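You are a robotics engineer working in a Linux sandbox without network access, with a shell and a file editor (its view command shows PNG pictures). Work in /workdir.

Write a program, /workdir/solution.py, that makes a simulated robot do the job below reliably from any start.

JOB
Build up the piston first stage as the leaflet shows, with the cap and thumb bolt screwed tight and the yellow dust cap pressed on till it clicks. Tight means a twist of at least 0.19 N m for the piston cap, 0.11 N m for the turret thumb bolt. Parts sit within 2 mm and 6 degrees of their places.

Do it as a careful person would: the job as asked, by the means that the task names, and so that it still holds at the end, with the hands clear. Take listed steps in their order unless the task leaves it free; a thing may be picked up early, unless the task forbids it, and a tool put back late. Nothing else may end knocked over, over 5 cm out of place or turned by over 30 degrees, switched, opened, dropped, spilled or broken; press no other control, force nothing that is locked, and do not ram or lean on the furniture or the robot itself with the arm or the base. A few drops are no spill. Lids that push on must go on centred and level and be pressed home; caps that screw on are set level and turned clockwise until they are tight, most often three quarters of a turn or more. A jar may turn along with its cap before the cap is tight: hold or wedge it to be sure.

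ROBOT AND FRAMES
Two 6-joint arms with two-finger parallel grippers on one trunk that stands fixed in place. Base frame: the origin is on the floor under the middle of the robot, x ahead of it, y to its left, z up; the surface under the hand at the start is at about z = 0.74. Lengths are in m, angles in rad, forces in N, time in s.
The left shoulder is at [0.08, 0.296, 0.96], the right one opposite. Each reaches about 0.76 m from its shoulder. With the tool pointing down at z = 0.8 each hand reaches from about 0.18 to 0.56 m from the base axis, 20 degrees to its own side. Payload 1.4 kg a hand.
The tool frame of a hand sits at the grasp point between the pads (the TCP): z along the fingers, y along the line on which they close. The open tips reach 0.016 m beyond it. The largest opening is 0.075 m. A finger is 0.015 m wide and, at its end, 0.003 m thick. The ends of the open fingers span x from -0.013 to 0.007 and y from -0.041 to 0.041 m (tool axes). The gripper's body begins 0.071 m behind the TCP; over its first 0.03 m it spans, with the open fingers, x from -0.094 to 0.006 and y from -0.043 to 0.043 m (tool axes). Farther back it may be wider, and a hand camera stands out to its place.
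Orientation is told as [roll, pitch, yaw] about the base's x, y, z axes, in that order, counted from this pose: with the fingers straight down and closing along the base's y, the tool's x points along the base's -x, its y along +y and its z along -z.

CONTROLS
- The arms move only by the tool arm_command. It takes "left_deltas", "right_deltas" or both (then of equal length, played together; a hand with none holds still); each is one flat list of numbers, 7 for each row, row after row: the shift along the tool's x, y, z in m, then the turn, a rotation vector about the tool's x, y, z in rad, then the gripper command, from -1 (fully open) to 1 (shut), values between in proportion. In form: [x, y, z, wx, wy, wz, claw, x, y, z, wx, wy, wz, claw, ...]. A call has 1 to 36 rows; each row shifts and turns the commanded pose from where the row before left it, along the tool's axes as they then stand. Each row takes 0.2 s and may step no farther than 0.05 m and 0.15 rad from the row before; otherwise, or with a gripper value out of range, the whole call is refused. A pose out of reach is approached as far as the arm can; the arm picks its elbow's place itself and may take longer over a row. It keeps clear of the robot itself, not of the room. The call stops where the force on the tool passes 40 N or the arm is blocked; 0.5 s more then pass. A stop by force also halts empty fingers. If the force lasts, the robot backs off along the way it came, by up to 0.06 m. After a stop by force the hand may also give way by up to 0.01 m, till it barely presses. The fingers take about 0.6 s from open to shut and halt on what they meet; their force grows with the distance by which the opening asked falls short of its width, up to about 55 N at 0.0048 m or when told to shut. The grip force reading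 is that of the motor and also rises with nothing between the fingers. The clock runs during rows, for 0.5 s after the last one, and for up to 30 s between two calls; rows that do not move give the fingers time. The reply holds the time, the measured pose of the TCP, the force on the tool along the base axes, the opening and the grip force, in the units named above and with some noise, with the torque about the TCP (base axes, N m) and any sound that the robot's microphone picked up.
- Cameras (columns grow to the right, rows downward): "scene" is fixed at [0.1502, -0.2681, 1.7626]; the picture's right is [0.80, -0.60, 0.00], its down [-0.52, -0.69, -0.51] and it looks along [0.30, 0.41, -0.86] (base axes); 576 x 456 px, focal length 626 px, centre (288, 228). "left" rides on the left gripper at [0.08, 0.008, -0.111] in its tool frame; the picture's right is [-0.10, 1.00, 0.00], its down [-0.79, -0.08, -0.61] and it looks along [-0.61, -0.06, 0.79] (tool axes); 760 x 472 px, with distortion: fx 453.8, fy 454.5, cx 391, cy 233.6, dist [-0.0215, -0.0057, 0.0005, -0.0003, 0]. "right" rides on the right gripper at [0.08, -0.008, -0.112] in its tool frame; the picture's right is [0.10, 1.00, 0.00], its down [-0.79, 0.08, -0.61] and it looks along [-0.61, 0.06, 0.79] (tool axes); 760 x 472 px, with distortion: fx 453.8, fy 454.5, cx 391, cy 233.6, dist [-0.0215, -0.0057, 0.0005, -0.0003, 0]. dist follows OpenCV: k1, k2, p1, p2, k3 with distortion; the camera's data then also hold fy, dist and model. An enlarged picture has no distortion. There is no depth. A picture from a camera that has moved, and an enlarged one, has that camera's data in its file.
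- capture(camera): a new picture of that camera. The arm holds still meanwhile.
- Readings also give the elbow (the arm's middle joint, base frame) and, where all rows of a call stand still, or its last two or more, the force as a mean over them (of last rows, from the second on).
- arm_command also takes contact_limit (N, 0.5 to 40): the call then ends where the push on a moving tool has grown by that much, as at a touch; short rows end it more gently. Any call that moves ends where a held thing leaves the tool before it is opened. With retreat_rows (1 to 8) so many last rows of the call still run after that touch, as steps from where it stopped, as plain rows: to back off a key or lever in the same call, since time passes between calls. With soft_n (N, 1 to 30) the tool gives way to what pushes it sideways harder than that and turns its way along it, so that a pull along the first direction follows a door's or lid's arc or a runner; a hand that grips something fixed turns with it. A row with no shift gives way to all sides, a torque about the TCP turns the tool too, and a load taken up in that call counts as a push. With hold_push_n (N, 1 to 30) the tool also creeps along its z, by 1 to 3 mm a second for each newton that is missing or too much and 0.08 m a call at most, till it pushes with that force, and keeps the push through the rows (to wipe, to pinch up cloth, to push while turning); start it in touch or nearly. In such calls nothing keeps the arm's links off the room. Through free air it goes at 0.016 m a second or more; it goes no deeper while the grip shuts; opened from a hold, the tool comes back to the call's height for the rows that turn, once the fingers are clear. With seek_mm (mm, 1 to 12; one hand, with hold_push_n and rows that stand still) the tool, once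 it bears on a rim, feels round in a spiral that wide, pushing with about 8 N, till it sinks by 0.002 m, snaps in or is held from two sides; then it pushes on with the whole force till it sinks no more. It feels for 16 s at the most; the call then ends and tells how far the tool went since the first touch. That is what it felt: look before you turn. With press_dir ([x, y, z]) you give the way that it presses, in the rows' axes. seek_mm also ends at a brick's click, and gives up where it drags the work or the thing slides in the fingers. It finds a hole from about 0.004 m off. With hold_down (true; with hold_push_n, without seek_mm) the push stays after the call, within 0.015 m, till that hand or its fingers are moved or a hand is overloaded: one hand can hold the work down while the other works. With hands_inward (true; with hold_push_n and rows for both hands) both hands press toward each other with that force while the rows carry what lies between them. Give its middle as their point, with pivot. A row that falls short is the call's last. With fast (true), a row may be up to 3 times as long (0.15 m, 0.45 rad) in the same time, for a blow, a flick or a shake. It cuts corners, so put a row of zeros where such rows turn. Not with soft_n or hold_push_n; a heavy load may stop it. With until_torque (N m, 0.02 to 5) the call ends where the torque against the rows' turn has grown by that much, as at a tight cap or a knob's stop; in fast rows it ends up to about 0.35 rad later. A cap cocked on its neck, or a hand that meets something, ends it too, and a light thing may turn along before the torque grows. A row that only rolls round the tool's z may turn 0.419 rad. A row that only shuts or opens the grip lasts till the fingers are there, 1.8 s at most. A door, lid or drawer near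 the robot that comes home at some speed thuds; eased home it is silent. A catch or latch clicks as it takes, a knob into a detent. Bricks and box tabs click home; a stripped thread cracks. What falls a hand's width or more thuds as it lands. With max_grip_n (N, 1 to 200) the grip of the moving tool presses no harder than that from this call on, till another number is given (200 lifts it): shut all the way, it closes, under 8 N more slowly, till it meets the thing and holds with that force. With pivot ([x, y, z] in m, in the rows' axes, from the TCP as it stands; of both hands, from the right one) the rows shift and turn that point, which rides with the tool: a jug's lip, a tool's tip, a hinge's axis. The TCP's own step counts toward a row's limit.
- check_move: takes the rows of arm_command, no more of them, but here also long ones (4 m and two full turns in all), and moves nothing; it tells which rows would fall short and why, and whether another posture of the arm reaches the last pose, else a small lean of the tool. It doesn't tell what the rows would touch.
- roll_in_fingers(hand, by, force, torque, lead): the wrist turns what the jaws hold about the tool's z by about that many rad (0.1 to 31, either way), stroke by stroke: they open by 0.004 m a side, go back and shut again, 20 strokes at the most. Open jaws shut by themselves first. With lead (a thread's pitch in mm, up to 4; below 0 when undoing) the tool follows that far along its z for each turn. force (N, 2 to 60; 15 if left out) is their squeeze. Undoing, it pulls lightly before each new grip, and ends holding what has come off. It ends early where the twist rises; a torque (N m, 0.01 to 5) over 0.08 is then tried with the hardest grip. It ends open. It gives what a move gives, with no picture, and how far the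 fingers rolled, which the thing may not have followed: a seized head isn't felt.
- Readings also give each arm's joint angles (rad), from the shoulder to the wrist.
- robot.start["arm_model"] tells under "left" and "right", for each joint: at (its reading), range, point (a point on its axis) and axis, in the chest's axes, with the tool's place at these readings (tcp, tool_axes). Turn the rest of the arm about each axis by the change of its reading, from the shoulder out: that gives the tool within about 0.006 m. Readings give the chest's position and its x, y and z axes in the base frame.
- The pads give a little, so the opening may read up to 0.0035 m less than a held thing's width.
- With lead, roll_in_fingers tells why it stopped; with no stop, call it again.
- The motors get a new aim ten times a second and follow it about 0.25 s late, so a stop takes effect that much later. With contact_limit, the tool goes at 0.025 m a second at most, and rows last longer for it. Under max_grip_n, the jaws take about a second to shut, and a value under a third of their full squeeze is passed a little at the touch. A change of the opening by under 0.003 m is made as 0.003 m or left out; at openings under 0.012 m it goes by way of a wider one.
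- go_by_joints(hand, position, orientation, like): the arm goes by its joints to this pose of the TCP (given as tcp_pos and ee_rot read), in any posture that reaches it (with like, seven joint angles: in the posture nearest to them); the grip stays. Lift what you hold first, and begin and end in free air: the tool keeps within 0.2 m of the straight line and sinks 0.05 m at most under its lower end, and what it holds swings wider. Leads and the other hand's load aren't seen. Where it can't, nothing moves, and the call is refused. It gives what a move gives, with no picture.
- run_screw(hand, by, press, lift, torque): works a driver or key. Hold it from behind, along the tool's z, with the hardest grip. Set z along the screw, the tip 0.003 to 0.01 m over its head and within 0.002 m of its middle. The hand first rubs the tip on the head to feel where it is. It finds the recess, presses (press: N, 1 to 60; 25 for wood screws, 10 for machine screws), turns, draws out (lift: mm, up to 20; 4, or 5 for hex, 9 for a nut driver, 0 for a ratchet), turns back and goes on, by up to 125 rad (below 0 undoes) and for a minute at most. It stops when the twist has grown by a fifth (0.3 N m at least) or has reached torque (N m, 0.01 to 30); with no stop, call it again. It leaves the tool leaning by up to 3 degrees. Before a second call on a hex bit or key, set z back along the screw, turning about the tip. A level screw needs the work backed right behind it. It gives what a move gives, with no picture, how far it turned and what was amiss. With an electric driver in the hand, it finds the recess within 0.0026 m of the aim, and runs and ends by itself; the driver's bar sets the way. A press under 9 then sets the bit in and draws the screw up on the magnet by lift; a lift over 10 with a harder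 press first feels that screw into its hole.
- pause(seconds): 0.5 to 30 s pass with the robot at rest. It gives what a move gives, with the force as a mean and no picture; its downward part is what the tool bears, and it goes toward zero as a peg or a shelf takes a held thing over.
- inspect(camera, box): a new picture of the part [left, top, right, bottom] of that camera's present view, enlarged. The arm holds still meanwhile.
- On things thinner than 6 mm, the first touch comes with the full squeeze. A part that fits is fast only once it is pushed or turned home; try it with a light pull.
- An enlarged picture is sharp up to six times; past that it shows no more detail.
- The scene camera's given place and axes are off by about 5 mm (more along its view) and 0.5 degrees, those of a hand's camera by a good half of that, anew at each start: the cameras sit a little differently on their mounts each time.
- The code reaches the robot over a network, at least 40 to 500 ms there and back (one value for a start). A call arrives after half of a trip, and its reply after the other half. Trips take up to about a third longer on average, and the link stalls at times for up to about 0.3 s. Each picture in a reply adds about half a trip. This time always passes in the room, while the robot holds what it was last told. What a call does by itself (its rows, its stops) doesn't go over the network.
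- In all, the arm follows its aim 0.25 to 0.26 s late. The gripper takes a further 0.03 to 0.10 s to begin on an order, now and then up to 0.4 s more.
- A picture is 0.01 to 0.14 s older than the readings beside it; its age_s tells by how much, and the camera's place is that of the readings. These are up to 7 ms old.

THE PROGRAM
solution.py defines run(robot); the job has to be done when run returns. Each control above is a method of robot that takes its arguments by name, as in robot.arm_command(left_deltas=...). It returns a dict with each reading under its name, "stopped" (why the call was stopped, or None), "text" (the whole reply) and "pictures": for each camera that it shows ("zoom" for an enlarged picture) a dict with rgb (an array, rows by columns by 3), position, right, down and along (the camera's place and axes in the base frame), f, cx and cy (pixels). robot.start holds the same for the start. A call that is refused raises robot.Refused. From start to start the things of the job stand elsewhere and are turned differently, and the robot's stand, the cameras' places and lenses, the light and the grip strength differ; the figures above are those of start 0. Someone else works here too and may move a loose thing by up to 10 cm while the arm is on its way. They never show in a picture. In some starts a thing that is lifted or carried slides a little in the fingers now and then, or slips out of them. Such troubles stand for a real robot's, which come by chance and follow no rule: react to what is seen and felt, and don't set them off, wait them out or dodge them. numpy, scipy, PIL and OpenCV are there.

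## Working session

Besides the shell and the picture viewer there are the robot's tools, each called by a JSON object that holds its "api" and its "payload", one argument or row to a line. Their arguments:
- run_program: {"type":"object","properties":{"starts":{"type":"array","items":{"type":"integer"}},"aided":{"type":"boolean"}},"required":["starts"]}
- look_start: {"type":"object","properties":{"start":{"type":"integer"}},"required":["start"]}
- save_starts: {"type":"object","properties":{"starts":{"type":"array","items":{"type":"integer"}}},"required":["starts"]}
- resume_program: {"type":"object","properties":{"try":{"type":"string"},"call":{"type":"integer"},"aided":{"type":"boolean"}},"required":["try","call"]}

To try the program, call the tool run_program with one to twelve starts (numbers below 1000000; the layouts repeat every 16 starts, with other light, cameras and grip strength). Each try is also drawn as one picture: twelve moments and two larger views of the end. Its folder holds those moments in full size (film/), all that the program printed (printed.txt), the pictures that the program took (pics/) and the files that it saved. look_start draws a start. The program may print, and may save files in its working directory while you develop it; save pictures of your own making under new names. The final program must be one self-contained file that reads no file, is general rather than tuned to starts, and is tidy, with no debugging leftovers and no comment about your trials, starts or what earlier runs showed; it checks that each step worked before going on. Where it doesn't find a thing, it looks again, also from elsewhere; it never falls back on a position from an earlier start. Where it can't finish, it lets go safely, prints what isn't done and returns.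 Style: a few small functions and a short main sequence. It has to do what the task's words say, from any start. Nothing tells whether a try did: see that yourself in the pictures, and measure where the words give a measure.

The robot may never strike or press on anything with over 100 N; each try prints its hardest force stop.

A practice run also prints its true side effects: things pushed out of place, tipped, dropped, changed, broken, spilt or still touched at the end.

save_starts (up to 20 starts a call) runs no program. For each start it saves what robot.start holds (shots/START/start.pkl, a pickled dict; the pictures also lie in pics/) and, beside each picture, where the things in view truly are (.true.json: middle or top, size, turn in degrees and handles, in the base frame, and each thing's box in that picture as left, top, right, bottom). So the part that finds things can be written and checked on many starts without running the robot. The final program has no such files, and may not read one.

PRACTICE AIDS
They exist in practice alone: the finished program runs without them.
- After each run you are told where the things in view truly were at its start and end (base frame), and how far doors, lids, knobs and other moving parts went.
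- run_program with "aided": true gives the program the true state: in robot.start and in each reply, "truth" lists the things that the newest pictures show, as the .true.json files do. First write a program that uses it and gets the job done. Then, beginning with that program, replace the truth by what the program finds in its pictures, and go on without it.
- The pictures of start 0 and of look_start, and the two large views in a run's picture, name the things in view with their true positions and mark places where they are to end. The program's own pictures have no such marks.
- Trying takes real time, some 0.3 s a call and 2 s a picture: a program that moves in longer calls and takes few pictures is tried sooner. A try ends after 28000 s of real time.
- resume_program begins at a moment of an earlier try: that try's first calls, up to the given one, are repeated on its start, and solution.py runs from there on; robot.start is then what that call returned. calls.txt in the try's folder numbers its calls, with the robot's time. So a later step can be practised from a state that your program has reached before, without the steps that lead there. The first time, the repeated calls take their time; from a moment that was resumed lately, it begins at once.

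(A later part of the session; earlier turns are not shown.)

```bash
cd /workdir && cat dev/src/f_plan.py dev/src/g_find.py
```

```text
# ---------------------------------------------------------------- parts and grasps

SPINS = np.array([turn(angle * Z) for angle in np.arange(0, 360, 15) * DEG])
VIVID = 120


class Part:
    """A loose part. All lengths are given in mm.

    levels: where along the axis of its place it first meets the stack, where it enters its fit, where it is let go,
    the highest at which it then counts as in place, and where it is home.
    grips: for each, its height on the part, the radius there, how far the finger tips reach beyond it, and a cost.
    tilts: the angles at which its axis may rest; it is put down at one of the first two.
    hue: its colour, on a scale of 180, or None if it is white, black or bare steel.
    tone, grain: the range of its brightness against its surroundings, and that of its surface's grain.
    thread: in how many turns, of 1 mm each, it is home, and the twist (N m) that makes it tight.
    """

    def __init__(self, name, levels, grips, tilts, hue=None, tone=(0, 9), grain=(0, 9), squeeze=30, two_ended=False,
                 thread=None, axis=frame()):
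        self.name, self.solid, self.hue, self.looks = name, SHAPES[name], hue, np.transpose([tone, grain])
        self.squeeze, self.two_ended, self.thread, self.axis = squeeze, two_ended, thread, axis
        self.tilts, self.out, self.gap = np.array(tilts) * DEG, axis[:3, 2], 2 * self.solid.radius + 0.017
        self.clear, self.entry, self.free, self.rest, self.home = np.array(levels) * MM
        wide = self.solid.corners[self.solid.corners[:, 0] > 0.85 * self.solid.radius, 1]
        self.middle, self.bulk = self.solid.height / 2 * Z, (wide.min() + wide.max()) / 2 * Z
        self.flip, self.away = turn(np.pi * Y, self.middle), max(self.clear + 0.016 - self.free, 0.03) * self.out
        grasps = [(shift(height * MM * Z) @ frame(rot(-lean * Y) @ DOWN)
                   @ shift(-MM * np.array([1 + 2.5 * np.sin(lean), 0, 15.5 - depth])), 2 * radius * MM, cost)
                  for height, radius, depth, cost in grips for lean in np.arange(-180, 180, 7.5) * DEG]
        grasps = [(grasp, width, cost) for grasp, width, cost in grasps
                  if Gripper(width + 0.002).distance(apply(inv(grasp), self.solid.rims)).min() > 0]
        self.grasps, self.widths, self.costs = map(np.array, zip(*grasps))

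    def at(self, level):
        return self.axis @ shift(level * Z)

    def level(self, pose):
        return (pose - self.axis)[:3, 3] @ self.out

    def has_colour(self, pixels):
        """Whether enough of these pixels have the part's colour."""
        if not len(pixels):
            return False
        hue, saturation, _ = cv2.cvtColor(pixels[None], cv2.COLOR_RGB2HSV)[0].T.astype(int)
        if self.hue is None:
            return (saturation > VIVID).mean() < 0.3
        return ((saturation > VIVID) & (np.abs((hue - self.hue + 90) % 180 - 90) < 8)).mean() > 0.1


PARTS = SEAT, SHIM, SPRING, PISTON, CAP, WASHER, TURRET, BOLT, DUST = [
    Part('seat', (86, 86, 80, 76.5, 58), [(13, 5.9, 4, 0), (15, 5.9, 2.7, 0.7)], (0, 90), tone=(0.75, 9),
         grain=(0, 0.4), two_ended=True),
    Part('shim', (86, 86, 82, 80, 78), [(1.5, 14.55, 2.7, 0), (3, 14.55, 2.5, 1)], (0, 0, 25), hue=0, two_ended=True),
    Part('spring', (86, 86, 81.5, 83, 81), [(18, 13.5, 7, 0)], (0, 90), tone=(0.3, 9), grain=(0.8, 9), two_ended=True),
    Part('piston', (109, 86, 75, 76, 74), [(40, 16.45, 5, 0), (20, 5.9, 5, 0.3)], (0, 73, 180), hue=20),
    Part('cap', (119, 119, 76, 75, 68.2), [(45, 21.4, 10, 0), (33, 21.4, 10, 0)], (0, 90), tone=(0.3, 9),
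         grain=(0.13, 9), squeeze=45, thread=(3.9, 0.19)),
    Part('washer', (150.3, 150.3, 132, 127.3, 125.3), [(1.5, 16.85, 2.7, 0), (3, 16.85, 2.5, 1)], (0, 0, 25), hue=110,
         two_ended=True),
    Part('turret', (150.3, 150.3, 129.5, 130.3, 128.3), [(13, 18.9, 6, 0)], (0, 90, 25), tone=(0.45, 9),
         grain=(0, 0.45)),
    Part('bolt', (150.3, 150.3, 144, 146.5, 138.3), [(19.5, 12.55, 4, 0)], (0, 90, 51, 180), tone=(0, 0.55),
         grain=(0, 0.6), thread=(5.9, 0.11)),
    Part('dust', (52.7, 52.7, 42, 45.5, 38.8), [(13, 14.2, 5, 0)], (0, 90, 25, 180), hue=24, squeeze=20, axis=INLET),
]


def holds(cell, arm, part, grasps, pose, away=0.04 * Z):
    """For each spin about the axis of the part at a pose, and each of these grasps: the hand's pose and a cost."""
    poses = pose @ SPINS[:, None] @ grasps
    costs = strain(arm, poses) + strain(arm, shift(away) @ poses) + 0.6 * (1 + poses[..., 2, 2])
    probes = Gripper(part.gap).probes()
    costs[(poses[..., 2, :3] @ probes[:, :3].T + poses[..., 2, 3:] - probes[:, 3]).min(-1) < -0.012] = np.inf
    for offset in (0 * Z, away):
        left = np.isfinite(costs)
        room = cell.room(shift(offset) @ poses[left], probes, but=cell.loose.get(part))
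        costs[left] += np.where(room > -0.007, np.exp(-room / 0.003) + 3 * (room < -0.0005), np.inf).sum(0)
    return poses, costs


def best_hold(cell, arm, part, grasp, pose, away=0.04 * Z):
    """The hand's pose, seen from the part, with the spin that suits this pose of the part best."""
    poses, costs = holds(cell, arm, part, grasp, pose, away)
    if np.isinf(costs.min()):
        raise NoWay(f'the {arm.name} hand has no room with the {part.name}')
    return inv(pose) @ poses[costs.argmin(), 0]


def resting(part, tilt, heading, spot, centre=None):
    """The pose of the part, so tilted toward a heading, with its middle or another centre lowered over a spot."""
    centre = part.middle if centre is None else centre
    pose = frame(rot(heading * Z) @ rot(tilt * Y), (*spot[:2], 0)) @ shift(-centre)
    rims = Thing(part.solid, pose).rims()
    ground = np.full(len(rims), -0.011)
    for thing in (BOARD, PLATE, *FIXTURES):
        under = thing.distance(rims * [1, 1, 0] + (thing.solid.height - MM) * Z) < 0
        ground[under] = np.maximum(ground[under], thing.solid.height)
    return shift((ground - rims[:, 2]).max() * Z) @ pose


def rests(cell, part):
    """The ways in which the part can be put down on the most open spots of the board."""
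    grid = np.mgrid[-0.125:0.07:0.01, -0.24:0.241:0.01, 0.002:0.003].reshape(3, -1).T
    room = np.min([np.minimum(thing.distance(grid), thing.distance(grid + 0.04 * Z))
                   for thing in cell.things(but=cell.loose.get(part))] + [inland(grid) + 0.01], axis=0)
    spots = []
    while room.max() > part.solid.size / 2 + 0.004 and len(spots) < 5:
        spots.append(grid[room.argmax()])
        room[norm(grid - spots[-1], axis=1) < 0.1] = 0
    return [(tilt, heading, spot) for spot in spots for tilt in set(part.tilts[:2])
            for heading in np.arange(0, 360 if tilt else 1, 45) * DEG]


def inland(points):
    """How far within the board's edge points are."""
    return np.minimum(points - BOARD.solid.low, BOARD.solid.high - points)[..., :2].min(-1)


@dataclass
class Transfer:
    """One arm takes the part by a grasp and brings it to a pose on the board, or to its place if that is None."""
    cost: float
    arm: Arm
    grasp: int
    source: np.ndarray
    target: np.ndarray


def plan(cell, part, shunned, direct):
    """The first transfer of the cheapest way to the part's place, with up to two rests on the board.

    shunned holds an extra cost for each arm and grasp.
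    """
    def table(pose, *away):
        return np.array([holds(cell, arm, part, part.grasps, pose, *away)[1].min(0) + part.costs for arm in cell.arms])

    def best(costs, target):
        end, arm, grasp = np.unravel_index(costs.argmin(), costs.shape)
        return Transfer(costs.min(), cell.arms[arm], grasp, ends[end], target)

    pose = cell.loose[part].pose
    ends = [pose, pose @ part.flip][:1 + part.two_ended]
    start = np.array([table(end) + 0.1 * (end[2, 2] < -0.5) for end in ends]) + shunned
    goal = table(part.at(part.free), part.away)
    options = [best(start + goal + (0 if direct else np.inf), None)]
    if options[0].cost > 1.5:
        stops = rests(cell, part)
        tables = np.array([table(resting(part, *stop)) for stop in stops]) + 0.6
        last = (tables + goal).min((1, 2))
        onward = np.minimum(last, ((tables[:, None] + tables).min((2, 3)) + last).min(1))
        for (tilt, heading, spot), costs, rest in zip(stops, tables, onward):
            options.append(best(start + costs + rest, resting(part, tilt, heading, spot)))
            if tilt and pose[2, 2] < -0.5:
                early = resting(part, tilt + 22 * DEG, heading, spot)
                options.append(best(start + table(early) + rest + 1.5, early))
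    choice = min(options, key=lambda option: option.cost)
    if np.isinf(choice.cost):
        del cell.loose[part]
        raise Trouble(f'no way to take hold of the {part.name}')
    return choice


# ---------------------------------------------------------------- finding the loose parts

STATIONS = [(0, 0.24, -0.7, 0.15), (-0.06, 0.24, -1.3, 0.15), (-0.13, 0.17, 0.6, -0.25), (-0.06, 0.24, -0.7, 0.15),
            (0, 0.24, 0.6, 0.15), (-0.13, 0.24, 0.6, 0.15), (-0.06, 0.03, -1.3, 0.15), (-0.19, 0.03, -0.7, -0.25)]
SURE, LIKELY = 0.36, 0.2


def guesses(part, view, point):
    """The poses in which the part may rest with its bulk on the line of sight to a point."""
    ray, poses = point - view.pose[:3, 3], {}
    for tilt in set(part.tilts):
        step = min(0.01 / part.solid.height, 0.35) / max(np.sin(tilt), 0.01)
        for heading in np.arange(0, np.pi if part.two_ended and tilt > 1 else 2 * np.pi, step):
            for height in (-0.005, 0.015, 0.035):
                pose = resting(part, tilt, heading, point + ray * (height - point[2]) / ray[2], part.bulk)
                bulk = apply(pose, part.bulk)
                pose = shift(point + ray * (bulk - point)[2] / ray[2] - bulk) @ pose
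                poses[tilt, heading, round(bulk[2] / 0.006)] = pose
    return list(poses.values())


def doubt(view, part, thing):
    """What speaks against a thing being the part: edges round it, another colour or surface, or little in view."""
    core, band, gap = view.regions(thing)
    if not (band.any() and part.has_colour(view.rgb[core])):
        return 1
    surface, hidden = view.surface(core, band, gap), 1 - view.sees(thing.rims(), BODY).mean()
    return view.clutter(band) + np.abs(surface - np.clip(surface, *part.looks)).sum() + max(hidden - 0.2, 0)


def refine(view, part, pose, others):
    """Fits the pose of a loose part to a view. Gives how well it then matches, and the pose."""
    tilt, thing = 0.003 if abs(pose[2, 2]) > 0.995 else 0.02, Thing(part.solid, pose)
    slack = freedom([0.004, 0.004, 0.002], [tilt, tilt, 0.2])
    for width in (7, 3):
        (motion,), (score,) = fit(width, Sight(view, [thing], others, slack))
        move([thing], motion)
    sunk = -min(other.distance(thing.rims()).min() for other in (BOARD, LEAFLET, *others))
    return score + 0.12 * (part is SPRING) - doubt(view, part, thing) - 30 * max(sunk - 0.005, 0), thing.pose


def recognise(view, part, poses, others, reach):
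    """The best fit of the part to a view, from any of these poses and up to that far beside them."""
    sights = (Sight(view, [Thing(part.solid, pose)], others, freedom([reach, reach, 0.004])) for pose in poses)
    motions, scores = zip(*(search(sight, steps=10) for sight in sights))
    fits = {k: refine(view, part, motions[k] @ poses[k], others) for k in np.argsort(scores)[-3:]}
    score, pose = fits[max(fits, key=lambda k: fits[k][0] + 2 * scores[k])]
    ways = [unit((pose - view.pose)[:3, 3] * [1, 1, 0]), pose[:3, 2]][:1 if abs(pose[2, 2]) > 0.7 else 2]
    nudged = [refine(view, part, shift(step * way) @ pose, others)
              for way in ways for step in (-0.0035, 0.0035) if score > 0.05]
    return max([(score, pose), *nudged], key=lambda found: found[0])


def disc(radius):
    return cv2.getStructuringElement(cv2.MORPH_ELLIPSE, (2 * radius + 1,) * 2)


class Overview:
    """A wide view, laid flat on the board in cells of 2 mm, and the cells in which something stands."""

    PLACES = np.moveaxis(np.mgrid[-290:150:2, -420:480:2, 0:1][..., 0], 0, -1) * MM

    def __init__(self, view, platform):
        self.view, self.where = view, view.pixels(self.PLACES).astype(np.float32)
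        self.rgb = self.flat(cv2.GaussianBlur(view.rgb, (0, 0), 0.9))
        self.vivid = cv2.cvtColor(self.rgb, cv2.COLOR_RGB2HSV)[..., 1] > VIVID
        above_palm, rays = np.ones(view.size[::-1], np.uint8), view.pose[:3, 3] - self.PLACES
        above_palm[int(0.86 * view.size[1]):] = 0
        fingers = [apply(hand.pose, hand.solid.finger(side)) for hand in view.hands for side in (1, -1)]
        self.shown = (cv2.erode(self.flat(above_palm), disc(2)) > 0) & ~self.covered(fingers, 3)
        self.shown &= (norm(rays, axis=-1) < 0.5) & (platform.distance(self.PLACES + rays * 0.1 / rays[..., 2:]) > 0)
        edges = 0
        for axis, run in enumerate(((1, 35), (35, 1))):
            slope = norm(np.gradient(16 * np.sqrt(self.rgb + 8.0), axis=axis), axis=2) * self.shown
            lines = cv2.morphologyEx(cv2.dilate(slope, disc(1)), cv2.MORPH_OPEN, np.ones(run, np.uint8))
            edges = np.hypot(edges, np.maximum(slope - 1.5 * lines, 0))
        self.edges = edges > 5

    def flat(self, picture):
        return cv2.remap(picture, self.where, None, cv2.INTER_LINEAR)

    def covered(self, hulls, spare):
        """The cells behind the hulls of these sets of points, and so many round them."""
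        mask = np.max([self.view.silhouette(points) for points in hulls], axis=0)
        return cv2.dilate(self.flat(mask), disc(spare)) > 0

    def blobs(self, things):
        """For each cell, how deep (m) it lies within something that is none of these things."""
        known = self.covered([thing.rims() for thing in things], 3)
        known |= self.covered([thing.rims() for thing in FIXTURES], 2) & ~self.vivid
        mask = cv2.morphologyEx(np.uint8((self.edges | self.vivid) & self.shown & ~known), cv2.MORPH_CLOSE, disc(3))
        return cv2.distanceTransform(np.uint8(binary_fill_holes(mask)), cv2.DIST_L2, 3) * 0.002


def identify(cell, view, point, parts):
    """Which of these parts the thing at a point is most like: how well it matches, its pose and the part."""
    fits = []
    for part in parts:
        score, pose = recognise(view, part, guesses(part, view, point), cell.things(), 0.02)
        mistakes = sum(wrong is part and norm(place - pose[:3, 3]) < 0.03 for wrong, place in cell.mistakes)
        fits.append((score - 0.12 * mistakes, pose, part))
    return max(fits, key=lambda found: found[0])


def look_over(cell, arm, middle, hunches):
    """Looks closer at each unknown thing in the hand's view. hunches holds the best fit yet of each missing part."""
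    overview, tried = Overview(cell.look(arm, middle, 1), cell.trunk[0]), 0
    while hunches:
        depths = overview.blobs([*cell.stack, *cell.loose.values()]) * (tried == 0)
        depth, point = depths.max(), Overview.PLACES[np.unravel_index(depths.argmax(), depths.shape)]
        if depth < 0.0065:
            break
        distances = norm(Overview.PLACES - point, axis=-1)
        tried = tried + (distances < depth + 0.012)
        parts = [part for part in hunches if 0.6 * part.solid.radius < depth < 2 * part.solid.radius + 0.008
                 and part.has_colour(overview.rgb[distances < 0.014])]
        if parts:
            score, pose, part = identify(cell, cell.look(arm, point, 0.06 + 2.5 * depth), point, parts)
            hunches[part] = max(hunches[part], (score, pose), key=lambda found: found[0])
            if score > SURE:
                cell.loose[part] = Thing(part.solid, hunches.pop(part)[1])


def survey(cell, parts):
    """Looks over the board and the table round it, from one station after another, till these parts are found."""
    hunches = dict.fromkeys(parts, (0, None))
    for (x, y, heading, pitch), arm in product(STATIONS, cell.arms):
        if hunches:
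            with suppress(Trouble):
                middle = np.array([x, y * arm.side, 0])
                if y < 0.1 or cell.other(arm).pose()[1, 3] * arm.side > -0.1:
                    park(cell, cell.other(arm))
                look_from(cell, arm, middle, 0.33, heading * arm.side, pitch)
                look_over(cell, arm, middle, hunches)
    cell.loose.update({part: Thing(part.solid, pose) for part, (score, pose) in hunches.items() if score > LIKELY})
```

```bash
cd /workdir && cat dev/src/h_work.py dev/src/i_fasten.py dev/src/j_main.py
```

```text
# ---------------------------------------------------------------- taking and placing

def onto(pose, target):
    """The least motion that lays a pose's origin and axis on the target's."""
    return shift((target - pose)[:3, 3]) @ turn(swing(pose[:3, 2], target[:3, 2]), pose[:3, 3])


def recheck(cell, arm, part, reach):
    """Looks whether a loose part lies about as it is thought to, and corrects its pose."""
    thing = cell.loose[part]
    middle, axis = apply(thing.pose, part.middle), thing.pose[:3, 2]
    view = cell.look(arm, middle, max(1.3 * part.solid.size + 2.5 * reach, 0.06))
    poses = [thing.pose] + (guesses(part, view, middle) if reach > 0.01 else [])
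    score, pose = recognise(view, part, poses, cell.things(but=thing), reach)
    if score < LIKELY:
        cell.mistakes.append((part, cell.loose.pop(part).pose[:3, 3]))
        raise Trouble(f'the {part.name} is not where it was')
    if part.two_ended and pose[:3, 2] @ axis < 0:
        pose = pose @ part.flip
    move([thing], onto(thing.pose, pose))
    if pose[:3, 2] @ axis < np.cos(15 * DEG):
        raise Trouble(f'the {part.name} lies at another angle')


def pick(cell, part, transfer):
    arm, thing = transfer.arm, cell.loose[part]
    thing.pose = transfer.source
    hold = best_hold(cell, arm, part, part.grasps[transfer.grasp], thing.pose)
    closing = (thing.pose @ hold)[:3, 1]
    up = unit(Z - closing * closing[2])
    park(cell, cell.other(arm))
    arm.grip(part.gap)
    travel(cell, arm, shift(0.04 * up) @ thing.pose @ hold)
    recheck(cell, arm, part, 0.016)
    arm.settle(shift(0.014 * up) @ thing.pose @ hold, -up, 0.002)
    recheck(cell, arm, part, 0.005)
    if norm(np.cross((thing.pose @ hold - arm.pose())[:3, 3], up)) > 0.0015:
        arm.settle(shift(0.014 * up) @ thing.pose @ hold, -up, 0.001)
    arm.creep((thing.pose @ hold - arm.pose())[:3, 3] @ up * up, 0.002)
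    arm.grip(0, part.squeeze)
    if not -0.004 < arm.gap - part.widths[transfer.grasp] < 0.003:
        let_go(arm, part, up)
        raise Trouble(f'the fingers missed the {part.name}')
    arm.load = Thing(part.solid, inv(hold))
    del cell.loose[part]
    arm.slide(shift(0.04 * Z) @ arm.pose())


def check_held(arm, part):
    if arm.gap < part.widths.min() - 0.005:
        raise Trouble(f'the {part.name} has slipped out')


def let_go(arm, part, way):
    """Opens the fingers and draws them back clear of the part."""
    arm.grip(part.gap)
    arm.load = None
    with suppress(NoWay):
        arm.slide(shift(0.03 * way) @ arm.pose())


def set_down(cell, arm, part, target):
    goal = target @ best_hold(cell, arm, part, inv(arm.load.pose), target)
    travel(cell, arm, shift(0.03 * Z) @ goal)
    arm.settle(shift(0.01 * Z) @ goal, -Z, 0.003)
    check_held(arm, part)
    arm.creep((goal[2, 3] - arm.pose()[2, 3] - 0.002) * Z)
    cell.loose[part] = Thing(part.solid, shift((goal - arm.pose())[2, 3] * Z) @ arm.pose() @ arm.load.pose)
    let_go(arm, part, Z)


def put_away(cell, arm):
    """Frees a hand after a mishap: what it still holds goes back on the board."""
    part = next(part for part in PARTS if part.solid is arm.load.solid)
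    if arm.gap < 0.005:
        let_go(arm, part, Z)
        if norm(arm.pose()[:2, 3]) < 0.09:
            check_place(cell, cell.other(arm), part)
        return
    off = inv(part.axis) @ arm.pose() @ arm.load.pose
    if norm(off[:2, 3]) < 0.03:
        with suppress(NoWay):
            arm.slide(shift(max(part.clear + 0.015 - off[2, 3], 0) * part.out) @ arm.pose())
    targets = [resting(part, *stop) for stop in rests(cell, part)]
    costs = [holds(cell, arm, part, inv(arm.load.pose), target)[1].min() for target in targets]
    set_down(cell, arm, part, targets[np.argmin(costs)])


def side_view(cell, arm, point, hiding):
    """A view of the stack round a point, with its camera's pose corrected by the stack."""
    for attempt in range(3):
        if attempt > 1:
            look_from(cell, arm, point, 0.3, -np.copysign(0.8, arm.q[5]), 0.3)
        view = cell.look(arm, point, 0.14)
        if register(view, cell.stack, hiding, 0.006 * (1 + attempt), 0.012) > 0.3:
            return view
    raise Trouble(f'the {arm.name} camera does not see the body')


def fit_held(own, side, held, stack, tool, width):
    """Fits a held thing and both cameras to both views. Gives a score, the thing's pose in the hand's old place,
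    and the motion of the hand."""
    of_load, of_hand, of_side = (np.kron(axis[:, None], rows) for axis, rows in zip((X, Y, Z), (
        freedom([0.001, 0.0003, 0.001], [0.005, 0.02, 0.005], tool), freedom(0.002, 0.005), freedom(0.001, 0.003))))
    motions, scores = fit(width, Sight(own, [held], stack, of_load), Sight(own, stack, [held], -of_hand),
                          Sight(side, [held], stack, of_load + of_hand - of_side), Sight(side, stack, [held], -of_side))
    return (scores[0] + scores[2]) / 2, motions[0] @ held.pose, inv(motions[1])


def watch(cell, arm, part, first=False):
    """The true pose of the part in this arm's hand, where it may have slid or swung, from both hands' views."""
    check_held(arm, part)
    held = Thing(part.solid, arm.pose() @ arm.load.pose)
    point = apply(held.pose, -0.015 * Z)
    side, own = side_view(cell, cell.other(arm), point, [held]), cell.look(arm, point, 0.14)
    side.hands, hand = own.hands, own.hands[cell.arms.index(arm)]
    if first:
        motion, _ = search(Sight(own, cell.stack, [held], freedom([0.005, 0.005, 0], 0, own.pose)))
        move([hand, own, held], inv(motion))
        move([hand, own, held], inv(fit(8, Sight(own, cell.stack, [held], freedom(0.002, 0.005)))[0][0]))
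    best = fit_held(own, side, held, cell.stack, hand.pose, 4)
    for angle in (0, 0.12, -0.12, 0.25, -0.25):
        if best[0] > 0.42 and (angle or not first):
            break
        trial = Thing(part.solid, hand.pose @ turn(angle * Y, 0.012 * Z) @ arm.load.pose)
        slides = freedom([0.007, 0.0015, 0.007], 0, hand.pose)
        move([trial], search(*(Sight(view, [trial], cell.stack, slides) for view in (own, side)), steps=7)[0])
        other = fit_held(own, side, trial, cell.stack, hand.pose, 6)
        best = other if other[0] > best[0] + 0.02 + 0.2 * abs(angle) else best
    score, pose, motion = best
    if score < 0.25:
        raise Trouble(f'the {part.name} is not seen in the fingers')
    arm.load.pose = inv(hand.pose) @ pose
    arm.learn(motion @ own.pose, pose[:3, 3])
    return motion @ pose


def line_up(cell, arm, part, pose):
    """Brings the held part onto the axis of its place, just before its fit. Gives its pose there."""
    goal = part.at(part.entry + 0.003)
    for slack in (1, 1, 1.2, 1.5, 2):
        arm.settle(onto(pose, goal) @ arm.pose(), -part.out, 0.0006)
        pose = watch(cell, arm, part)
        off = inv(goal) @ pose
        if norm(off[:2, 3]) < 0.0008 * slack and abs(off[2, 3]) < 0.0025 and norm(off[:2, 2]) < 0.025 * slack:
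            break
    return pose


def push_in(cell, arm, part, pose):
    """Moves the held part into its fit, first a little way. Gives its pose where it ends."""
    for level in sorted({max(part.entry - 0.006, part.free - 0.001), part.free - 0.001}, reverse=True):
        arm.creep((level - part.level(pose)) * part.out)
        pose = watch(cell, arm, part)
        if part.level(pose) > level + 0.004:
            break
    return pose


def insert(cell, arm, part):
    """Brings the held part into its place, as far as the level at which it is let go."""
    hold = best_hold(cell, arm, part, inv(arm.load.pose), part.at(part.free), part.away)
    travel(cell, arm, part.at(part.clear + 0.014) @ hold)
    look_from(cell, cell.other(arm), part.at(part.clear)[:3, 3], 0.3, 0, 0.3)
    pose = watch(cell, arm, part, first=True)
    for _ in range(5):
        pose = push_in(cell, arm, part, line_up(cell, arm, part, pose))
        if part.level(pose) < min(part.free + 0.003, part.entry - 0.0015):
            return let_go(arm, part, part.out)
        arm.slide(shift((part.entry + 0.006 - part.level(pose)) * part.out) @ arm.pose(), 0.004)
        pose = watch(cell, arm, part)
    raise Trouble(f'the {part.name} does not go in')


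def seen_at_place(cell, arm, part):
    """The level at which this arm's camera sees the part on the axis of its place; infinite if it does not."""
    view = side_view(cell, arm, part.at(part.free)[:3, 3], [Thing(part.solid, part.at(part.home))])
    thing, reach = Thing(part.solid, part.at((part.home + part.entry) / 2)), (part.entry - part.home) / 2 + 0.002
    move([thing], search(Sight(view, [thing], cell.stack, freedom([0, 0, reach], 0, part.axis)))[0])
    (motion,), (score,) = fit(4, Sight(view, [thing], cell.stack, freedom([0.0003, 0.0003, 0.002], 0.01, part.axis)))
    level = part.level(motion @ thing.pose)
    seen = score > (0.3 if level < part.rest else 0.4) and part.has_colour(view.rgb[view.silhouette(thing.rims()) > 0])
    return level if seen else np.inf


def bore_is_filled(cell, arm):
    """The empty bore looks dark. The white seat lies too deep in it to be seen, but its wall mirrors the seat."""
    park(cell, cell.other(arm))
    look_from(cell, arm, 0.08 * Z, 0.28, 0, 0.45)
    view = side_view(cell, arm, 0.08 * Z, [])
    return view.surface(*view.regions(MOUTH))[0] > 0.36


def check_place(cell, arm, part):
    """Adds the part to the stack if it is seen down in its place. Seen stuck higher up, it is noted as loose."""
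    cell.loose[part], level = Thing(part.solid, part.at(part.free)), np.inf
    for eye in (arm, cell.other(arm)):
        if level > part.rest:
            with suppress(Trouble):
                level = min(level, seen_at_place(cell, eye, part))
    del cell.loose[part]
    if part.rest < level < np.inf:
        cell.loose[part] = Thing(part.solid, part.at(level))
    elif bore_is_filled(cell, cell.other(arm)) if part is SEAT else level < part.rest:
        cell.stack.append(Thing(part.solid, part.at(level if part.thread or part is DUST else part.home)))


# ---------------------------------------------------------------- screwing and pressing

def sight(cell, arm, point):
    """Corrects an arm's errors by its own view of the stack."""
    view = cell.look(arm, point, 0.15)
    if register(view, cell.stack, [], 0.008, 0.015) > 0.3:
        arm.learn(view.pose, point)


def stands_proud(cell, arm, part):
    """Looks anew at the last part of the stack. Gives how far it stands above its home."""
    look_from(cell, arm, part.at(part.free)[:3, 3], 0.28, 0, 0.45)
    cell.stack.pop()
    check_place(cell, arm, part)
    return part.level(cell.stack[-1].pose) - part.home if cell.is_placed(part) else np.inf


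def best_stroke(cell, arm, part):
    """The cost, the hand's first pose and the angle of the best clockwise stroke on the part at its place."""
    grasps = np.array([shift(0.005 * grasp[:3, 2] * [1, 1, 0]) @ grasp for grasp in part.grasps])
    poses, costs = holds(cell, arm, part, grasps, part.at(part.home + 0.001))
    options = []
    for count in range(3, 13):
        total = costs[(np.arange(24)[:, None] - np.arange(count)) % 24].max(1) + 6 / count + 1 + grasps[:, 2, 2]
        options.append((total.min(), poses[np.unravel_index(total.argmin(), total.shape)], (count - 1) * 15 * DEG))
    return min(options, key=lambda option: option[0])


def arc(arm, start, angles):
    """The joint angles that turn a hand clockwise about the body's axis, bearing down a little."""
    return arm.joints(np.array([shift(-min(angle / 0.3, 1) * MM * Z) @ turn(-angle * Z) @ start for angle in angles]))


def take_hold(arm, part, start, squeeze):
    """Opens the fingers, turns the hand back to where its strokes start and shuts them on the part."""
    arm.grip(part.gap - 0.005)
    turned = -rotvec(arm.pose() @ inv(start))[2]
    arm.follow(arc(arm, start, [*np.linspace(turned, 0, 2 + int(abs(turned) / 0.135))[1:], 0]))
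    arm.grip(0, squeeze)
    if arm.gap < 2 * part.solid.radius - 0.0045:
        raise Trouble(f'the fingers missed the {part.name}')


def turn_home(arm, part, start, stroke, level):
    """Runs the part down in light strokes, then turns on bit by bit. Gives whether it got well beyond tight."""
    turns, tight = part.thread
    left = 2 * np.pi * min(turns, (level - part.home) / MM) - 1.2
    while left > -7.5:
        running = left > 0.15 and arm.twist < 0.16
        angle = min(left, stroke) if running else stroke
        take_hold(arm, part, start, 22 if running else 200)
        if running:
            arm.follow(arc(arm, start, np.linspace(0, angle, 2 + int(angle / 0.135))[1:]))
        else:
            for step in np.arange(0.07, angle, 0.07):
                arm.follow(arc(arm, start, [step]))
                if arm.twist > tight + 0.14:
                    return True
        left -= angle
    return False


def screw(cell, part):
    """Screws the part down. Gives whether it then is tight and is seen to be home."""
    _, start, stroke, arm = min(((*best_stroke(cell, arm, part), arm) for arm in cell.arms), key=lambda way: way[0])
    pose, tight = cell.stack[-1].pose, False
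    park(cell, cell.other(arm))
    arm.grip(part.gap - 0.005)
    travel(cell, arm, shift(0.04 * Z) @ start)
    sight(cell, arm, pose[:3, 3])
    with suppress(Trouble):
        arm.slide(start)
        sight(cell, arm, pose[:3, 3])
        arm.settle(start, -Z, 0.0015)
        tight = turn_home(arm, part, start, stroke, part.level(pose))
    let_go(arm, part, Z)
    if stands_proud(cell, arm, part) > 0.0008 or not tight:
        return False
    cell.stack[-1].pose = part.at(part.home)
    return True


def pinch_pose(cell, gap):
    """The arm and the pose in which its fingers span the dust cap's end and the back of the inlet's wheel."""
    grasps = [frame(np.c_[-side * Y, side * Z, -X], (0.025, side * 0.0015, 0.023 + gap / 2)) for side in (1, -1)]
    poses = np.array([INLET @ turn(angle * DEG * Z) @ grasp for angle in range(-90, 91, 5) for grasp in grasps])
    crowding = np.exp(-cell.room(poses, Gripper(gap).probes()).min(0) / 0.001)
    costs = np.array([strain(arm, poses) + strain(arm, poses @ shift(-0.04 * Z)) + crowding for arm in cell.arms])
    arm, best = np.unravel_index(costs.argmin(), costs.shape)
    return cell.arms[arm], poses[best]


def press(cell, part):
    """Squeezes the dust cap onto the inlet with one hand. Gives whether it has clicked home."""
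    gap, point = 0.045, part.at(0.02)[:3, 3]
    arm, goal = pinch_pose(cell, gap)
    way = goal[:3, 2]
    park(cell, cell.other(arm))
    arm.grip(gap)
    travel(cell, arm, shift(-0.04 * way) @ goal)
    sight(cell, arm, point)
    for _ in range(4):
        arm.settle(shift(-0.011 * way) @ goal, way, 0.0006)
        sight(cell, arm, point)
        if abs((goal - arm.pose())[:3, 3] @ part.out) < 0.0007:
            break
    arm.creep((goal - arm.pose())[:3, 3] @ way * way, 0.002)
    clicked = 'snap' in arm.grip(0, 200)['text'] or 0.03 < arm.gap < 0.0337
    arm.grip(gap)
    arm.slide(shift(-0.04 * way) @ arm.pose())
    return stands_proud(cell, arm, part) < 0.002 and clicked


# ---------------------------------------------------------------- the job

def find(cell, part):
    """Looks for a part on the board, then in its place, then among the things that were taken for other parts."""
    survey(cell, [part])
    if not cell.knows(part):
        check_place(cell, cell.arms[0], part)
    if not cell.knows(part):
        cell.loose.clear()
        survey(cell, [other for other in PARTS if not cell.is_placed(other)])
    if not cell.knows(part):
        raise Lost(f'the {part.name} is nowhere to be seen')


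def carry(cell, part, shunned, direct):
    """Takes a loose part to its place, or to a rest on the way there."""
    transfer = plan(cell, part, shunned, direct)
    shunned[cell.arms.index(transfer.arm), max(transfer.grasp - 1, 0):transfer.grasp + 2] += 0.2
    pick(cell, part, transfer)
    if transfer.target is None:
        insert(cell, transfer.arm, part)
        check_place(cell, cell.other(transfer.arm), part)
    else:
        set_down(cell, transfer.arm, part, transfer.target)


def advance(cell, part, shunned, direct=True):
    """Takes the next step with a part. Gives whether it is then in its place and made fast."""
    for arm in cell.arms:
        if arm.load:
            put_away(cell, arm)
    if not cell.knows(part):
        find(cell, part)
    if part in cell.loose:
        carry(cell, part, shunned, direct)
    if not cell.is_placed(part):
        return False
    return screw(cell, part) if part.thread else part is not DUST or press(cell, part)


def persist(step, tries):
    """Repeats a step till it gives True. Gives whether it did."""
    for _ in range(tries):
        try:
            if step():
                return True
        except Trouble as trouble:
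            print(f'trying again: {trouble}')
    return False


def secure(cell, part):
    """Takes a round part that lies near the board's edge to an open spot, before it can roll off."""
    def is_safe():
        thing = cell.loose.get(part)
        return thing and (abs(thing.pose[2, 2]) > 0.9 or inland(apply(thing.pose, part.middle)) > 0.033)

    shunned = np.zeros((2, len(part.grasps)))
    persist(lambda: is_safe() or advance(cell, part, shunned, direct=False), 6)


def mount(cell, part):
    shunned = np.zeros((2, len(part.grasps)))
    if not persist(lambda: advance(cell, part, shunned), 14):
        raise Trouble(f'the {part.name} could not be mounted')


def withdraw(cell):
    """Puts down what the hands may still hold and takes them out of the way."""
    for arm in cell.arms:
        persist(lambda: not arm.load or put_away(cell, arm), 3)
        persist(lambda: not park(cell, arm), 3)


def run(robot):
    cell, left = Cell(robot), list(PARTS)
    try:
        set_up(cell)
        survey(cell, PARTS)
        secure(cell, CAP)
        while left:
            mount(cell, left[0])
            left.pop(0)
    except (Trouble, Lost) as trouble:
        print(f'{trouble}; not done: {", ".join(part.name for part in left)}')
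    withdraw(cell)
```

```bash
cd /workdir && cat dev/build.sh dev/e9.py dev/harness.py dev/lib.py dev/lg.py dev/v1.py dev/t47.py dev/ed.py
```

```text
#!/bin/bash
# build.sh [experiment.py]: sources + harness (+ experiment); build.sh final: sources only
cd /workdir
if [ "$1" = final ]; then cat dev/src/[a-y]_*.py > solution.py; else cat dev/src/[a-y]_*.py dev/harness.py $1 > solution.py; fi
python3 -m py_compile solution.py && wc -l solution.py; rm -rf __pycache__
_advance = advance
def advance(*a, **k):
    if SPY.t > 1650: raise Lost('harness time cap')
    pickle.dump(LOG, open('log.pkl', 'wb'))
    return _advance(*a, **k)
_set_up = set_up
def set_up(cell):
    _set_up(cell)
    if SPY.truth: LOG['B'] = true_B(); note('origin err', (inv(cell.arms[0].base)[:3, 3] - true_B()) * 1000)
_survey = survey
def survey(cell, parts):
    _survey(cell, parts)
    if len(parts) == 9: LOG['survey_truth'] = dict(SPY.truth); checkpoint(cell, 'setup')


# ================================================================ dev harness
import pickle, time, traceback, os
cv2.setNumThreads(1)
np.set_printoptions(precision=2, suppress=True, linewidth=200)
LOG = dict(calls=[], views=[], notes=[])
class Spy:
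    def __init__(self, robot):
        self.robot, self.start, self.Refused, self.n, self.last = robot, robot.start, robot.Refused, 0, robot.start
        self.t = 0; self.truth = {t['name']: t for t in robot.start.get('truth', [])}
        LOG['truth0'] = dict(self.truth); LOG['lens'] = {k: {a: b for a, b in p.items() if a != 'rgb'} for k, p in robot.start['pictures'].items()}
    def __getattr__(self, name):
        def call(**kw):
            t = time.time(); r = getattr(self.robot, name)(**kw); self.n += 1; self.last = r; self.t = r.get('time_s', self.t)
            for x in r.get('truth', []) or []: self.truth[x['name']] = x
            LOG['calls'].append(dict(n=self.n, name=name, kw=kw, real=time.time() - t, reply={k: v for k, v in r.items() if k != 'pictures'}))
            return r
        return call
SPY = None
def note(*a):
    s = '[%d %.0fs] ' % (SPY.n, SPY.t) + ' '.join(('%.2f' % x if isinstance(x, float) else str(x)) for x in a)
    LOG['notes'].append(s); open('log.txt', 'a').write(s + '\n')
_look = Cell.look
def _spy_look(self, eye, point, span):
    v = _look(self, eye, point, span)
    v.rec = dict(n=SPY.n, eye=eye.name, pose0=v.pose.copy(), hands=[(h.solid.gap, h.pose) for h in v.hands], q=getattr(eye, 'q', None), aim=getattr(eye, 'aim', None),
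                 point=np.array(point), span=span, pic={k: x for k, x in SPY.last['pictures']['zoom'].items() if k != 'rgb'}, fits=[], mount=eye.mount, base=self.arms[0].base)
    LOG['views'].append(v.rec); return v
Cell.look = _spy_look
def _name(solid):
    for k, s in SHAPES.items():
        if s is solid: return k
    if solid is PLATE.solid: return 'plate'
    return ('hand', solid.gap) if isinstance(solid, Gripper) else '?'
_fit = fit
def fit(width, *sights, **k):
    ms, scs = _fit(width, *sights, **k)
    for s, m, sc in zip(sights, ms, scs):
        if hasattr(s.view, 'rec'):
            s.view.rec['fits'].append(dict(cam=s.view.pose.copy(), things=[(_name(t.solid), m @ t.pose) for t in s.things], others=[(_name(t.solid), t.pose) for t in s.others], score=sc))
    return ms, scs
_real_run = globals().get('run')
def run(robot):
    global SPY
    SPY = Spy(robot); t = time.time()
    try:
        (globals().get('experiment') or _real_run)(SPY)
    except Exception:
        note(traceback.format_exc()); print('EXC', traceback.format_exc()[-100:])
    finally:
        note('real', time.time() - t, 'cpu', time.process_time())
        pickle.dump(LOG, open('log.pkl', 'wb'))

NAMES = {'valve seat': 'seat', 'spring shim': 'shim', 'main spring': 'spring', 'piston': 'piston', 'swivel washer': 'washer', 'port turret': 'turret', 'piston cap': 'cap', 'turret thumb bolt': 'bolt', 'inlet dust cap': 'dust', 'first stage body': 'body'}
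PART = {p.name: p for p in PARTS}
def true_B():
    B = np.array(SPY.truth['first stage job board']['centre']) + [.025, 0, 0]; B[2] = .751; return B
def true_pose(name):
    t = [v for k, v in SPY.truth.items() if NAMES.get(k) == name][0]
    return frame(rot(t['yaw'] * DEG * Z) @ rot(t.get('tilt', 0) * DEG * Y), np.array(t['centre']) - true_B()) @ shift(-PART[name].middle)
def tell(name):
    for k, t in SPY.truth.items():
        if NAMES.get(k) == name: note('TRUE', name, (np.array(t['centre']) - true_B()) * 1000, 'tilt', t.get('tilt'), 'yaw', t['yaw'], 'z', np.array(t.get('foot_top_z', 0)) * 1000 - 751)
def checkpoint(cell, tag):
    st = dict(n=SPY.n, truth=SPY.truth, trunk=[t.pose for t in cell.trunk], stack=[(_name(t.solid), t.pose) for t in cell.stack], loose={p.name: t.pose for p, t in cell.loose.items()},
              lens={e.name: e.lens for e in (cell.scene, *cell.arms)}, scene=cell.scene.mount,
              arms=[{k: (v if k != 'load' or v is None else (_name(v.solid), v.pose)) for k, v in a.__dict__.items() if k not in ('robot', 'lens')} for a in cell.arms])
    pickle.dump(st, open(f'ck_{tag}.pkl', 'wb')); note('CHECKPOINT', tag)
def restore(robot, path):
    st = pickle.load(open(path, 'rb')); robot.truth.update(st['truth']); robot.n = st['n']
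    robot.start = dict(robot.start); robot.start['pictures'] = st['lens']
    rd = Arm.read; Arm.read = lambda s, r: setattr(s, 'q', MIDDLE); cell = Cell(robot); Arm.read = rd
    for t, p in zip(cell.trunk, st['trunk']): t.pose = p
    cell.stack = list(BODY) + [Thing(SHAPES[n], p) for n, p in st['stack'][3:]]; cell.loose = {PART[n]: Thing(SHAPES[n], p) for n, p in st['loose'].items()}
    cell.scene.mount = st['scene']
    for a, d in zip(cell.arms, st['arms']):
        a.__dict__.update(d)
        if a.load: a.load = Thing(SHAPES[a.load[0]], a.load[1])
    return cell
def traced(name, fmt):
    f = globals()[name]
    def g(*a, **k):
        r = f(*a, **k); note(name, *fmt(r, *a)); return r
    globals()[name] = g
def _off(part, pose):
    o = inv(part.axis) @ pose; return 'xyz', o[:3, 3] * 1000, 'tilt', o[:2, 2] / DEG
def _lean(g): return np.arctan2(-g[0, 2], -g[2, 2]) / DEG
def _true(part):
    try: p = true_pose(part.name); return apply(p, part.middle) * 1000
    except Exception: return np.zeros(3)
_fit_held = fit_held; HELD = []
def fit_held(*a):
    r = _fit_held(*a); HELD.append(r[0]); return r
def _w(r, cell, arm, part, *a):
    sc = np.array(HELD); HELD.clear()
    return (*_off(part, r), 'load', arm.load.pose[:3, 3] * 1000, '%.0f' % _lean(inv(arm.load.pose)), 'sc', sc, 'err', np.round(apply(r, part.middle) * 1000 - _true(part), 1) if SPY.truth else '')
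traced('watch', _w)
_recognise = recognise
def recognise(view, part, poses, others, reach):
    r = _recognise(view, part, poses, others, reach)
    if hasattr(view, 'rec'): view.rec['fits'] = [f for f in view.rec['fits'] if f.get('final') or f['things'][0][0] not in PART] + [dict(cam=view.pose.copy(), things=[(part.name, r[1])], others=[(_name(t.solid), t.pose) for t in others], score=r[0], final=True)]
    view.rec['loose'] = [(_name(t.solid), t.pose) for t in others]
    m = apply(r[1], part.middle) * 1000
    note('  recognise', part.name, r[0], np.round(m), r[1][:3, 2], 'err', np.round(m - _true(part), 1) if SPY.truth else '')
    return r
traced('plan', lambda r, cell, part, *a: (part.name, r.arm.name, 'lean %.0f' % _lean(part.grasps[r.grasp]), 'w %.0f' % (1000 * part.widths[r.grasp]), 'cost', r.cost, None if r.target is None else (r.target[:3, 3] * 1000, r.target[:3, 2])))
traced('pick', lambda r, cell, part, tr: ('gap', tr.arm.gap * 1000, 'of', part.widths[tr.grasp] * 1000))
traced('seen_at_place', lambda r, cell, arm, part: (part.name, arm.name, r * 1000, 'sc', LOG['views'][-1]['fits'][-1]['score'], 'true', _true(part) - 1000 * part.solid.height / 2 * part.out))
_surface = View.surface
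def _sf(self, *a):
    self.last_surface = r = _surface(self, *a); LOG['surface'] = r; return r
View.surface = _sf
traced('bore_is_filled', lambda r, *a: (r, LOG['surface']))
traced('stands_proud', lambda r, cell, arm, part: (part.name, r * 1000, 'yaws', _yaw('body')))
traced('screw', lambda r, cell, part: (part.name, r))
def _yaw(name):
    return [t.get('yaw') for n, t in SPY.truth.items() if NAMES.get(n) == name]
_take_hold = take_hold; TW = []
def take_hold(arm, part, start, squeeze):
    _flush(arm)
    try: _take_hold(arm, part, start, squeeze)
    finally: TW.extend([SPY.n, 'hold %d gap %.1f off %s' % (squeeze, arm.gap * 1000, np.round((arm.pose() - start)[:3, 3] * 1000, 1))])
def _flush(arm):
    if TW:
        note('  ' + TW[1], 'twists', [c['reply'][arm.name + '_wrist_torque'][2] for c in LOG['calls'] if c['n'] >= TW[0] and 'left_tcp_pos' in c['reply']], 'F', SPY.last.get(arm.name + '_wrist_force')); TW.clear()
_turn_home = turn_home
def turn_home(arm, part, start, stroke, level):
    note('turn_home', part.name, arm.name, 'lean %.0f stroke %.0f level %.1f' % (np.arccos(-start[2, 2]) / DEG, stroke / DEG, level * 1000))
    try: return _turn_home(arm, part, start, stroke, level)
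    except Trouble as e: note('TROUBLE', e); raise
    finally: _flush(arm)
traced('sight', lambda r, cell, arm, p: (LOG['views'][-1]['fits'][-1]['score'], (LOG['views'][-1]['fits'][-1]['cam'] - LOG['views'][-1]['pose0'])[:3, 3] * 1000, 'yaws', _yaw('body'), _yaw('cap'), _yaw('bolt')))
traced('survey', lambda r, cell, parts: ('missing', [p.name for p in parts if p not in cell.loose]))
traced('set_down', lambda r, cell, arm, part, t: (part.name,))
traced('put_away', lambda r, cell, arm: (arm.name,))
traced('press', lambda r, cell, part: (r, [(c['reply'].get('left_grip_width'), c['reply'].get('right_grip_width'), 'snap' in c['reply']['text']) for c in LOG['calls'] if c['kw'].get('max_grip_n') == 200][-1:]))
_look_over = look_over
def look_over(cell, arm, middle, hunches):
    note('station', arm.name, middle, [p.name for p in hunches]); n = len(LOG['views']); known = [(_name(t.solid), t.pose) for t in cell.loose.values()]
    _look_over(cell, arm, middle, hunches); LOG['views'][n].update(station=True, known=known, stack=[(_name(t.solid), t.pose) for t in cell.stack])
_mount = mount
def mount(cell, part):
    _mount(cell, part); checkpoint(cell, part.name)
_print = print
def print(*a): note('PRINT', *a); _print(*a)
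_settle, _creep, _order = Arm.settle, Arm.creep, Arm.order
def _s(self, goal, way, within):
    n = SPY.n; _settle(self, goal, way, within); note('  settle', SPY.n - n, (self.pose() - goal)[:3, 3] * 1000)
def _c(self, motion, *a):
    p = self.pose(); r = _creep(self, motion, *a); note('  creep', motion * 1000, 'went', (self.pose() - p)[:3, 3] * 1000); return r
def _o(self, control, **k):
    r = _order(self, control, **k); x = [l for l in r['text'].split('\n') if not l.startswith(('left', 'right', 'chest', 'time_s', 'truth', 'stops so'))]
    if x: note('  !', *x)
    return r
Arm.settle, Arm.creep, Arm.order = _s, _c, _o
# dev helper: loads the source pieces into this namespace
import os;os.environ["OMP_NUM_THREADS"]=os.environ["OPENBLAS_NUM_THREADS"]="1"
import glob,pickle,sys,os,time,json
for _f in sorted(glob.glob('/workdir/dev/src/[a-y]_*.py')): exec(compile(open(_f).read(),_f,'exec'))
np.set_printoptions(precision=2,suppress=True,linewidth=200)
exec(open('/workdir/dev/draw.py').read())
NAMES = {'valve seat': 'seat', 'spring shim': 'shim', 'main spring': 'spring', 'piston': 'piston', 'swivel washer': 'washer', 'port turret': 'turret', 'piston cap': 'cap', 'turret thumb bolt': 'bolt', 'inlet dust cap': 'dust', 'first stage body': 'body'}
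cv2.setNumThreads(1)
import sys;sys.path.insert(0,'/workdir/dev')
from lib import *
def load(run):
    d=glob.glob(f'/workdir/runs/{run}*')[0];L=pickle.load(open(d+'/log.pkl','rb'));L['dir']=d
    for r,f in zip(L['views'],sorted(glob.glob(d+'/pics/*_zoom.png'),key=lambda f:int(f.split('/')[-1].split('_')[0]))[-len(L['views']):]): r['file']=f
    return L
def solid(n):
    if isinstance(n,tuple): return Gripper(n[1])
    return PLATE.solid if n=='plate' else SHAPES.get(n)
def things(lst): return [Thing(solid(n),p) for n,p in lst if solid(n) is not None]
def view(L,r,pose=None):
    pic=dict(r['pic']);pic['rgb']=cv2.imread(r['file'])[...,::-1].copy()
    return View(pic,r['pose0'] if pose is None else pose,[Thing(Gripper(g),p) for g,p in r['hands']])
def shown(L,r,scale=1):
    """picture with the last fit of each group drawn"""
    v=view(L,r);im=(255*(v.rgb/255.)**.75).astype(np.uint8);last={}
    for f in r['fits']: last[str(f['things'][0][0])]=f
    txt='%d %s'%(r['n'],r['eye'])
    for k,f in last.items():
        v.pose=f['cam'];g=things(f['things']);hs=v.hands
        if 'hand' in k: v.hands=[]
        if not g: continue
        rows=v.outline(g,things(f['others']));v.hands=hs;txt+=' %s:%.2f'%(k[:7],f['score'])
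        if len(rows)<2: continue
        uv,n=v.normals(rows[:,:3],rows[:,3:6]);_,ok=v.nearest_edges(uv,n,1.2)
        for (a,b),o in zip(uv,ok): cv2.circle(im,(int(a*16),int(b*16)),18,(0,255,0) if o>.25 else (255,0,255),-1,cv2.LINE_AA,4)
    return label(upright(v,im),txt)
def show(L,ns=None,cols=3,size=(608,378)):
    sheet([shown(L,r) for r in L['views'] if ns is None or r['n'] in ns],cols,size=size)
if __name__=='__main__':
    L=load(sys.argv[1]);a,b=int(sys.argv[2]),int(sys.argv[3]);cols=int(sys.argv[4]) if len(sys.argv)>4 else 3
    show(L,range(a,b+1),cols,(1824//cols,1134//cols))
from lg import *
ims=[]
for a in sys.argv[2:]:
    run,ns=a.split(':');L=load(run)
    for n in ns.split(','):
        ims+=[shown(L,r) for r in L['views'] if r['n']==int(n)]
cols=int(sys.argv[1]);sheet(ims,cols,size=(1824//cols,1134//cols))
from lg import *
L=load(sys.argv[1]);B=L['B']
for c in L['calls'][int(sys.argv[2])-1:int(sys.argv[3])]:
    r=c['reply']
    if 'left_tcp_pos' not in r: continue
    h=c['kw'].get('hand') or [k for k in c['kw'] if 'deltas' in k][0].split('_')[0]
    R=Rotation.from_euler('xyz',r[h+'_ee_rot']).as_matrix()@DOWN
    print(c['n'],r['time_s'],h[0],len(c['kw'].get(h+'_deltas',[]))//7,np.round((np.array(r[h+'_tcp_pos'])-B)*1000),'z',R[:,2],'x',R[:,0],'F',r[h+'_wrist_force'],'gap %.1f'%(r[h+'_grip_width']*1000),(r['stopped'] or '')[:40])
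def sub(f,a,b):
    f=f if '/' in f else '/workdir/dev/src/'+f
    s=open(f).read();assert s.count(a)==1,(f,a,s.count(a));open(f,'w').write(s.replace(a,b))
def between(f,a,b,new):
    f=f if '/' in f else '/workdir/dev/src/'+f
    s=open(f).read();i=s.index(a);j=s.index(b,i) if b else len(s);open(f,'w').write(s[:i]+new+s[j:])
```

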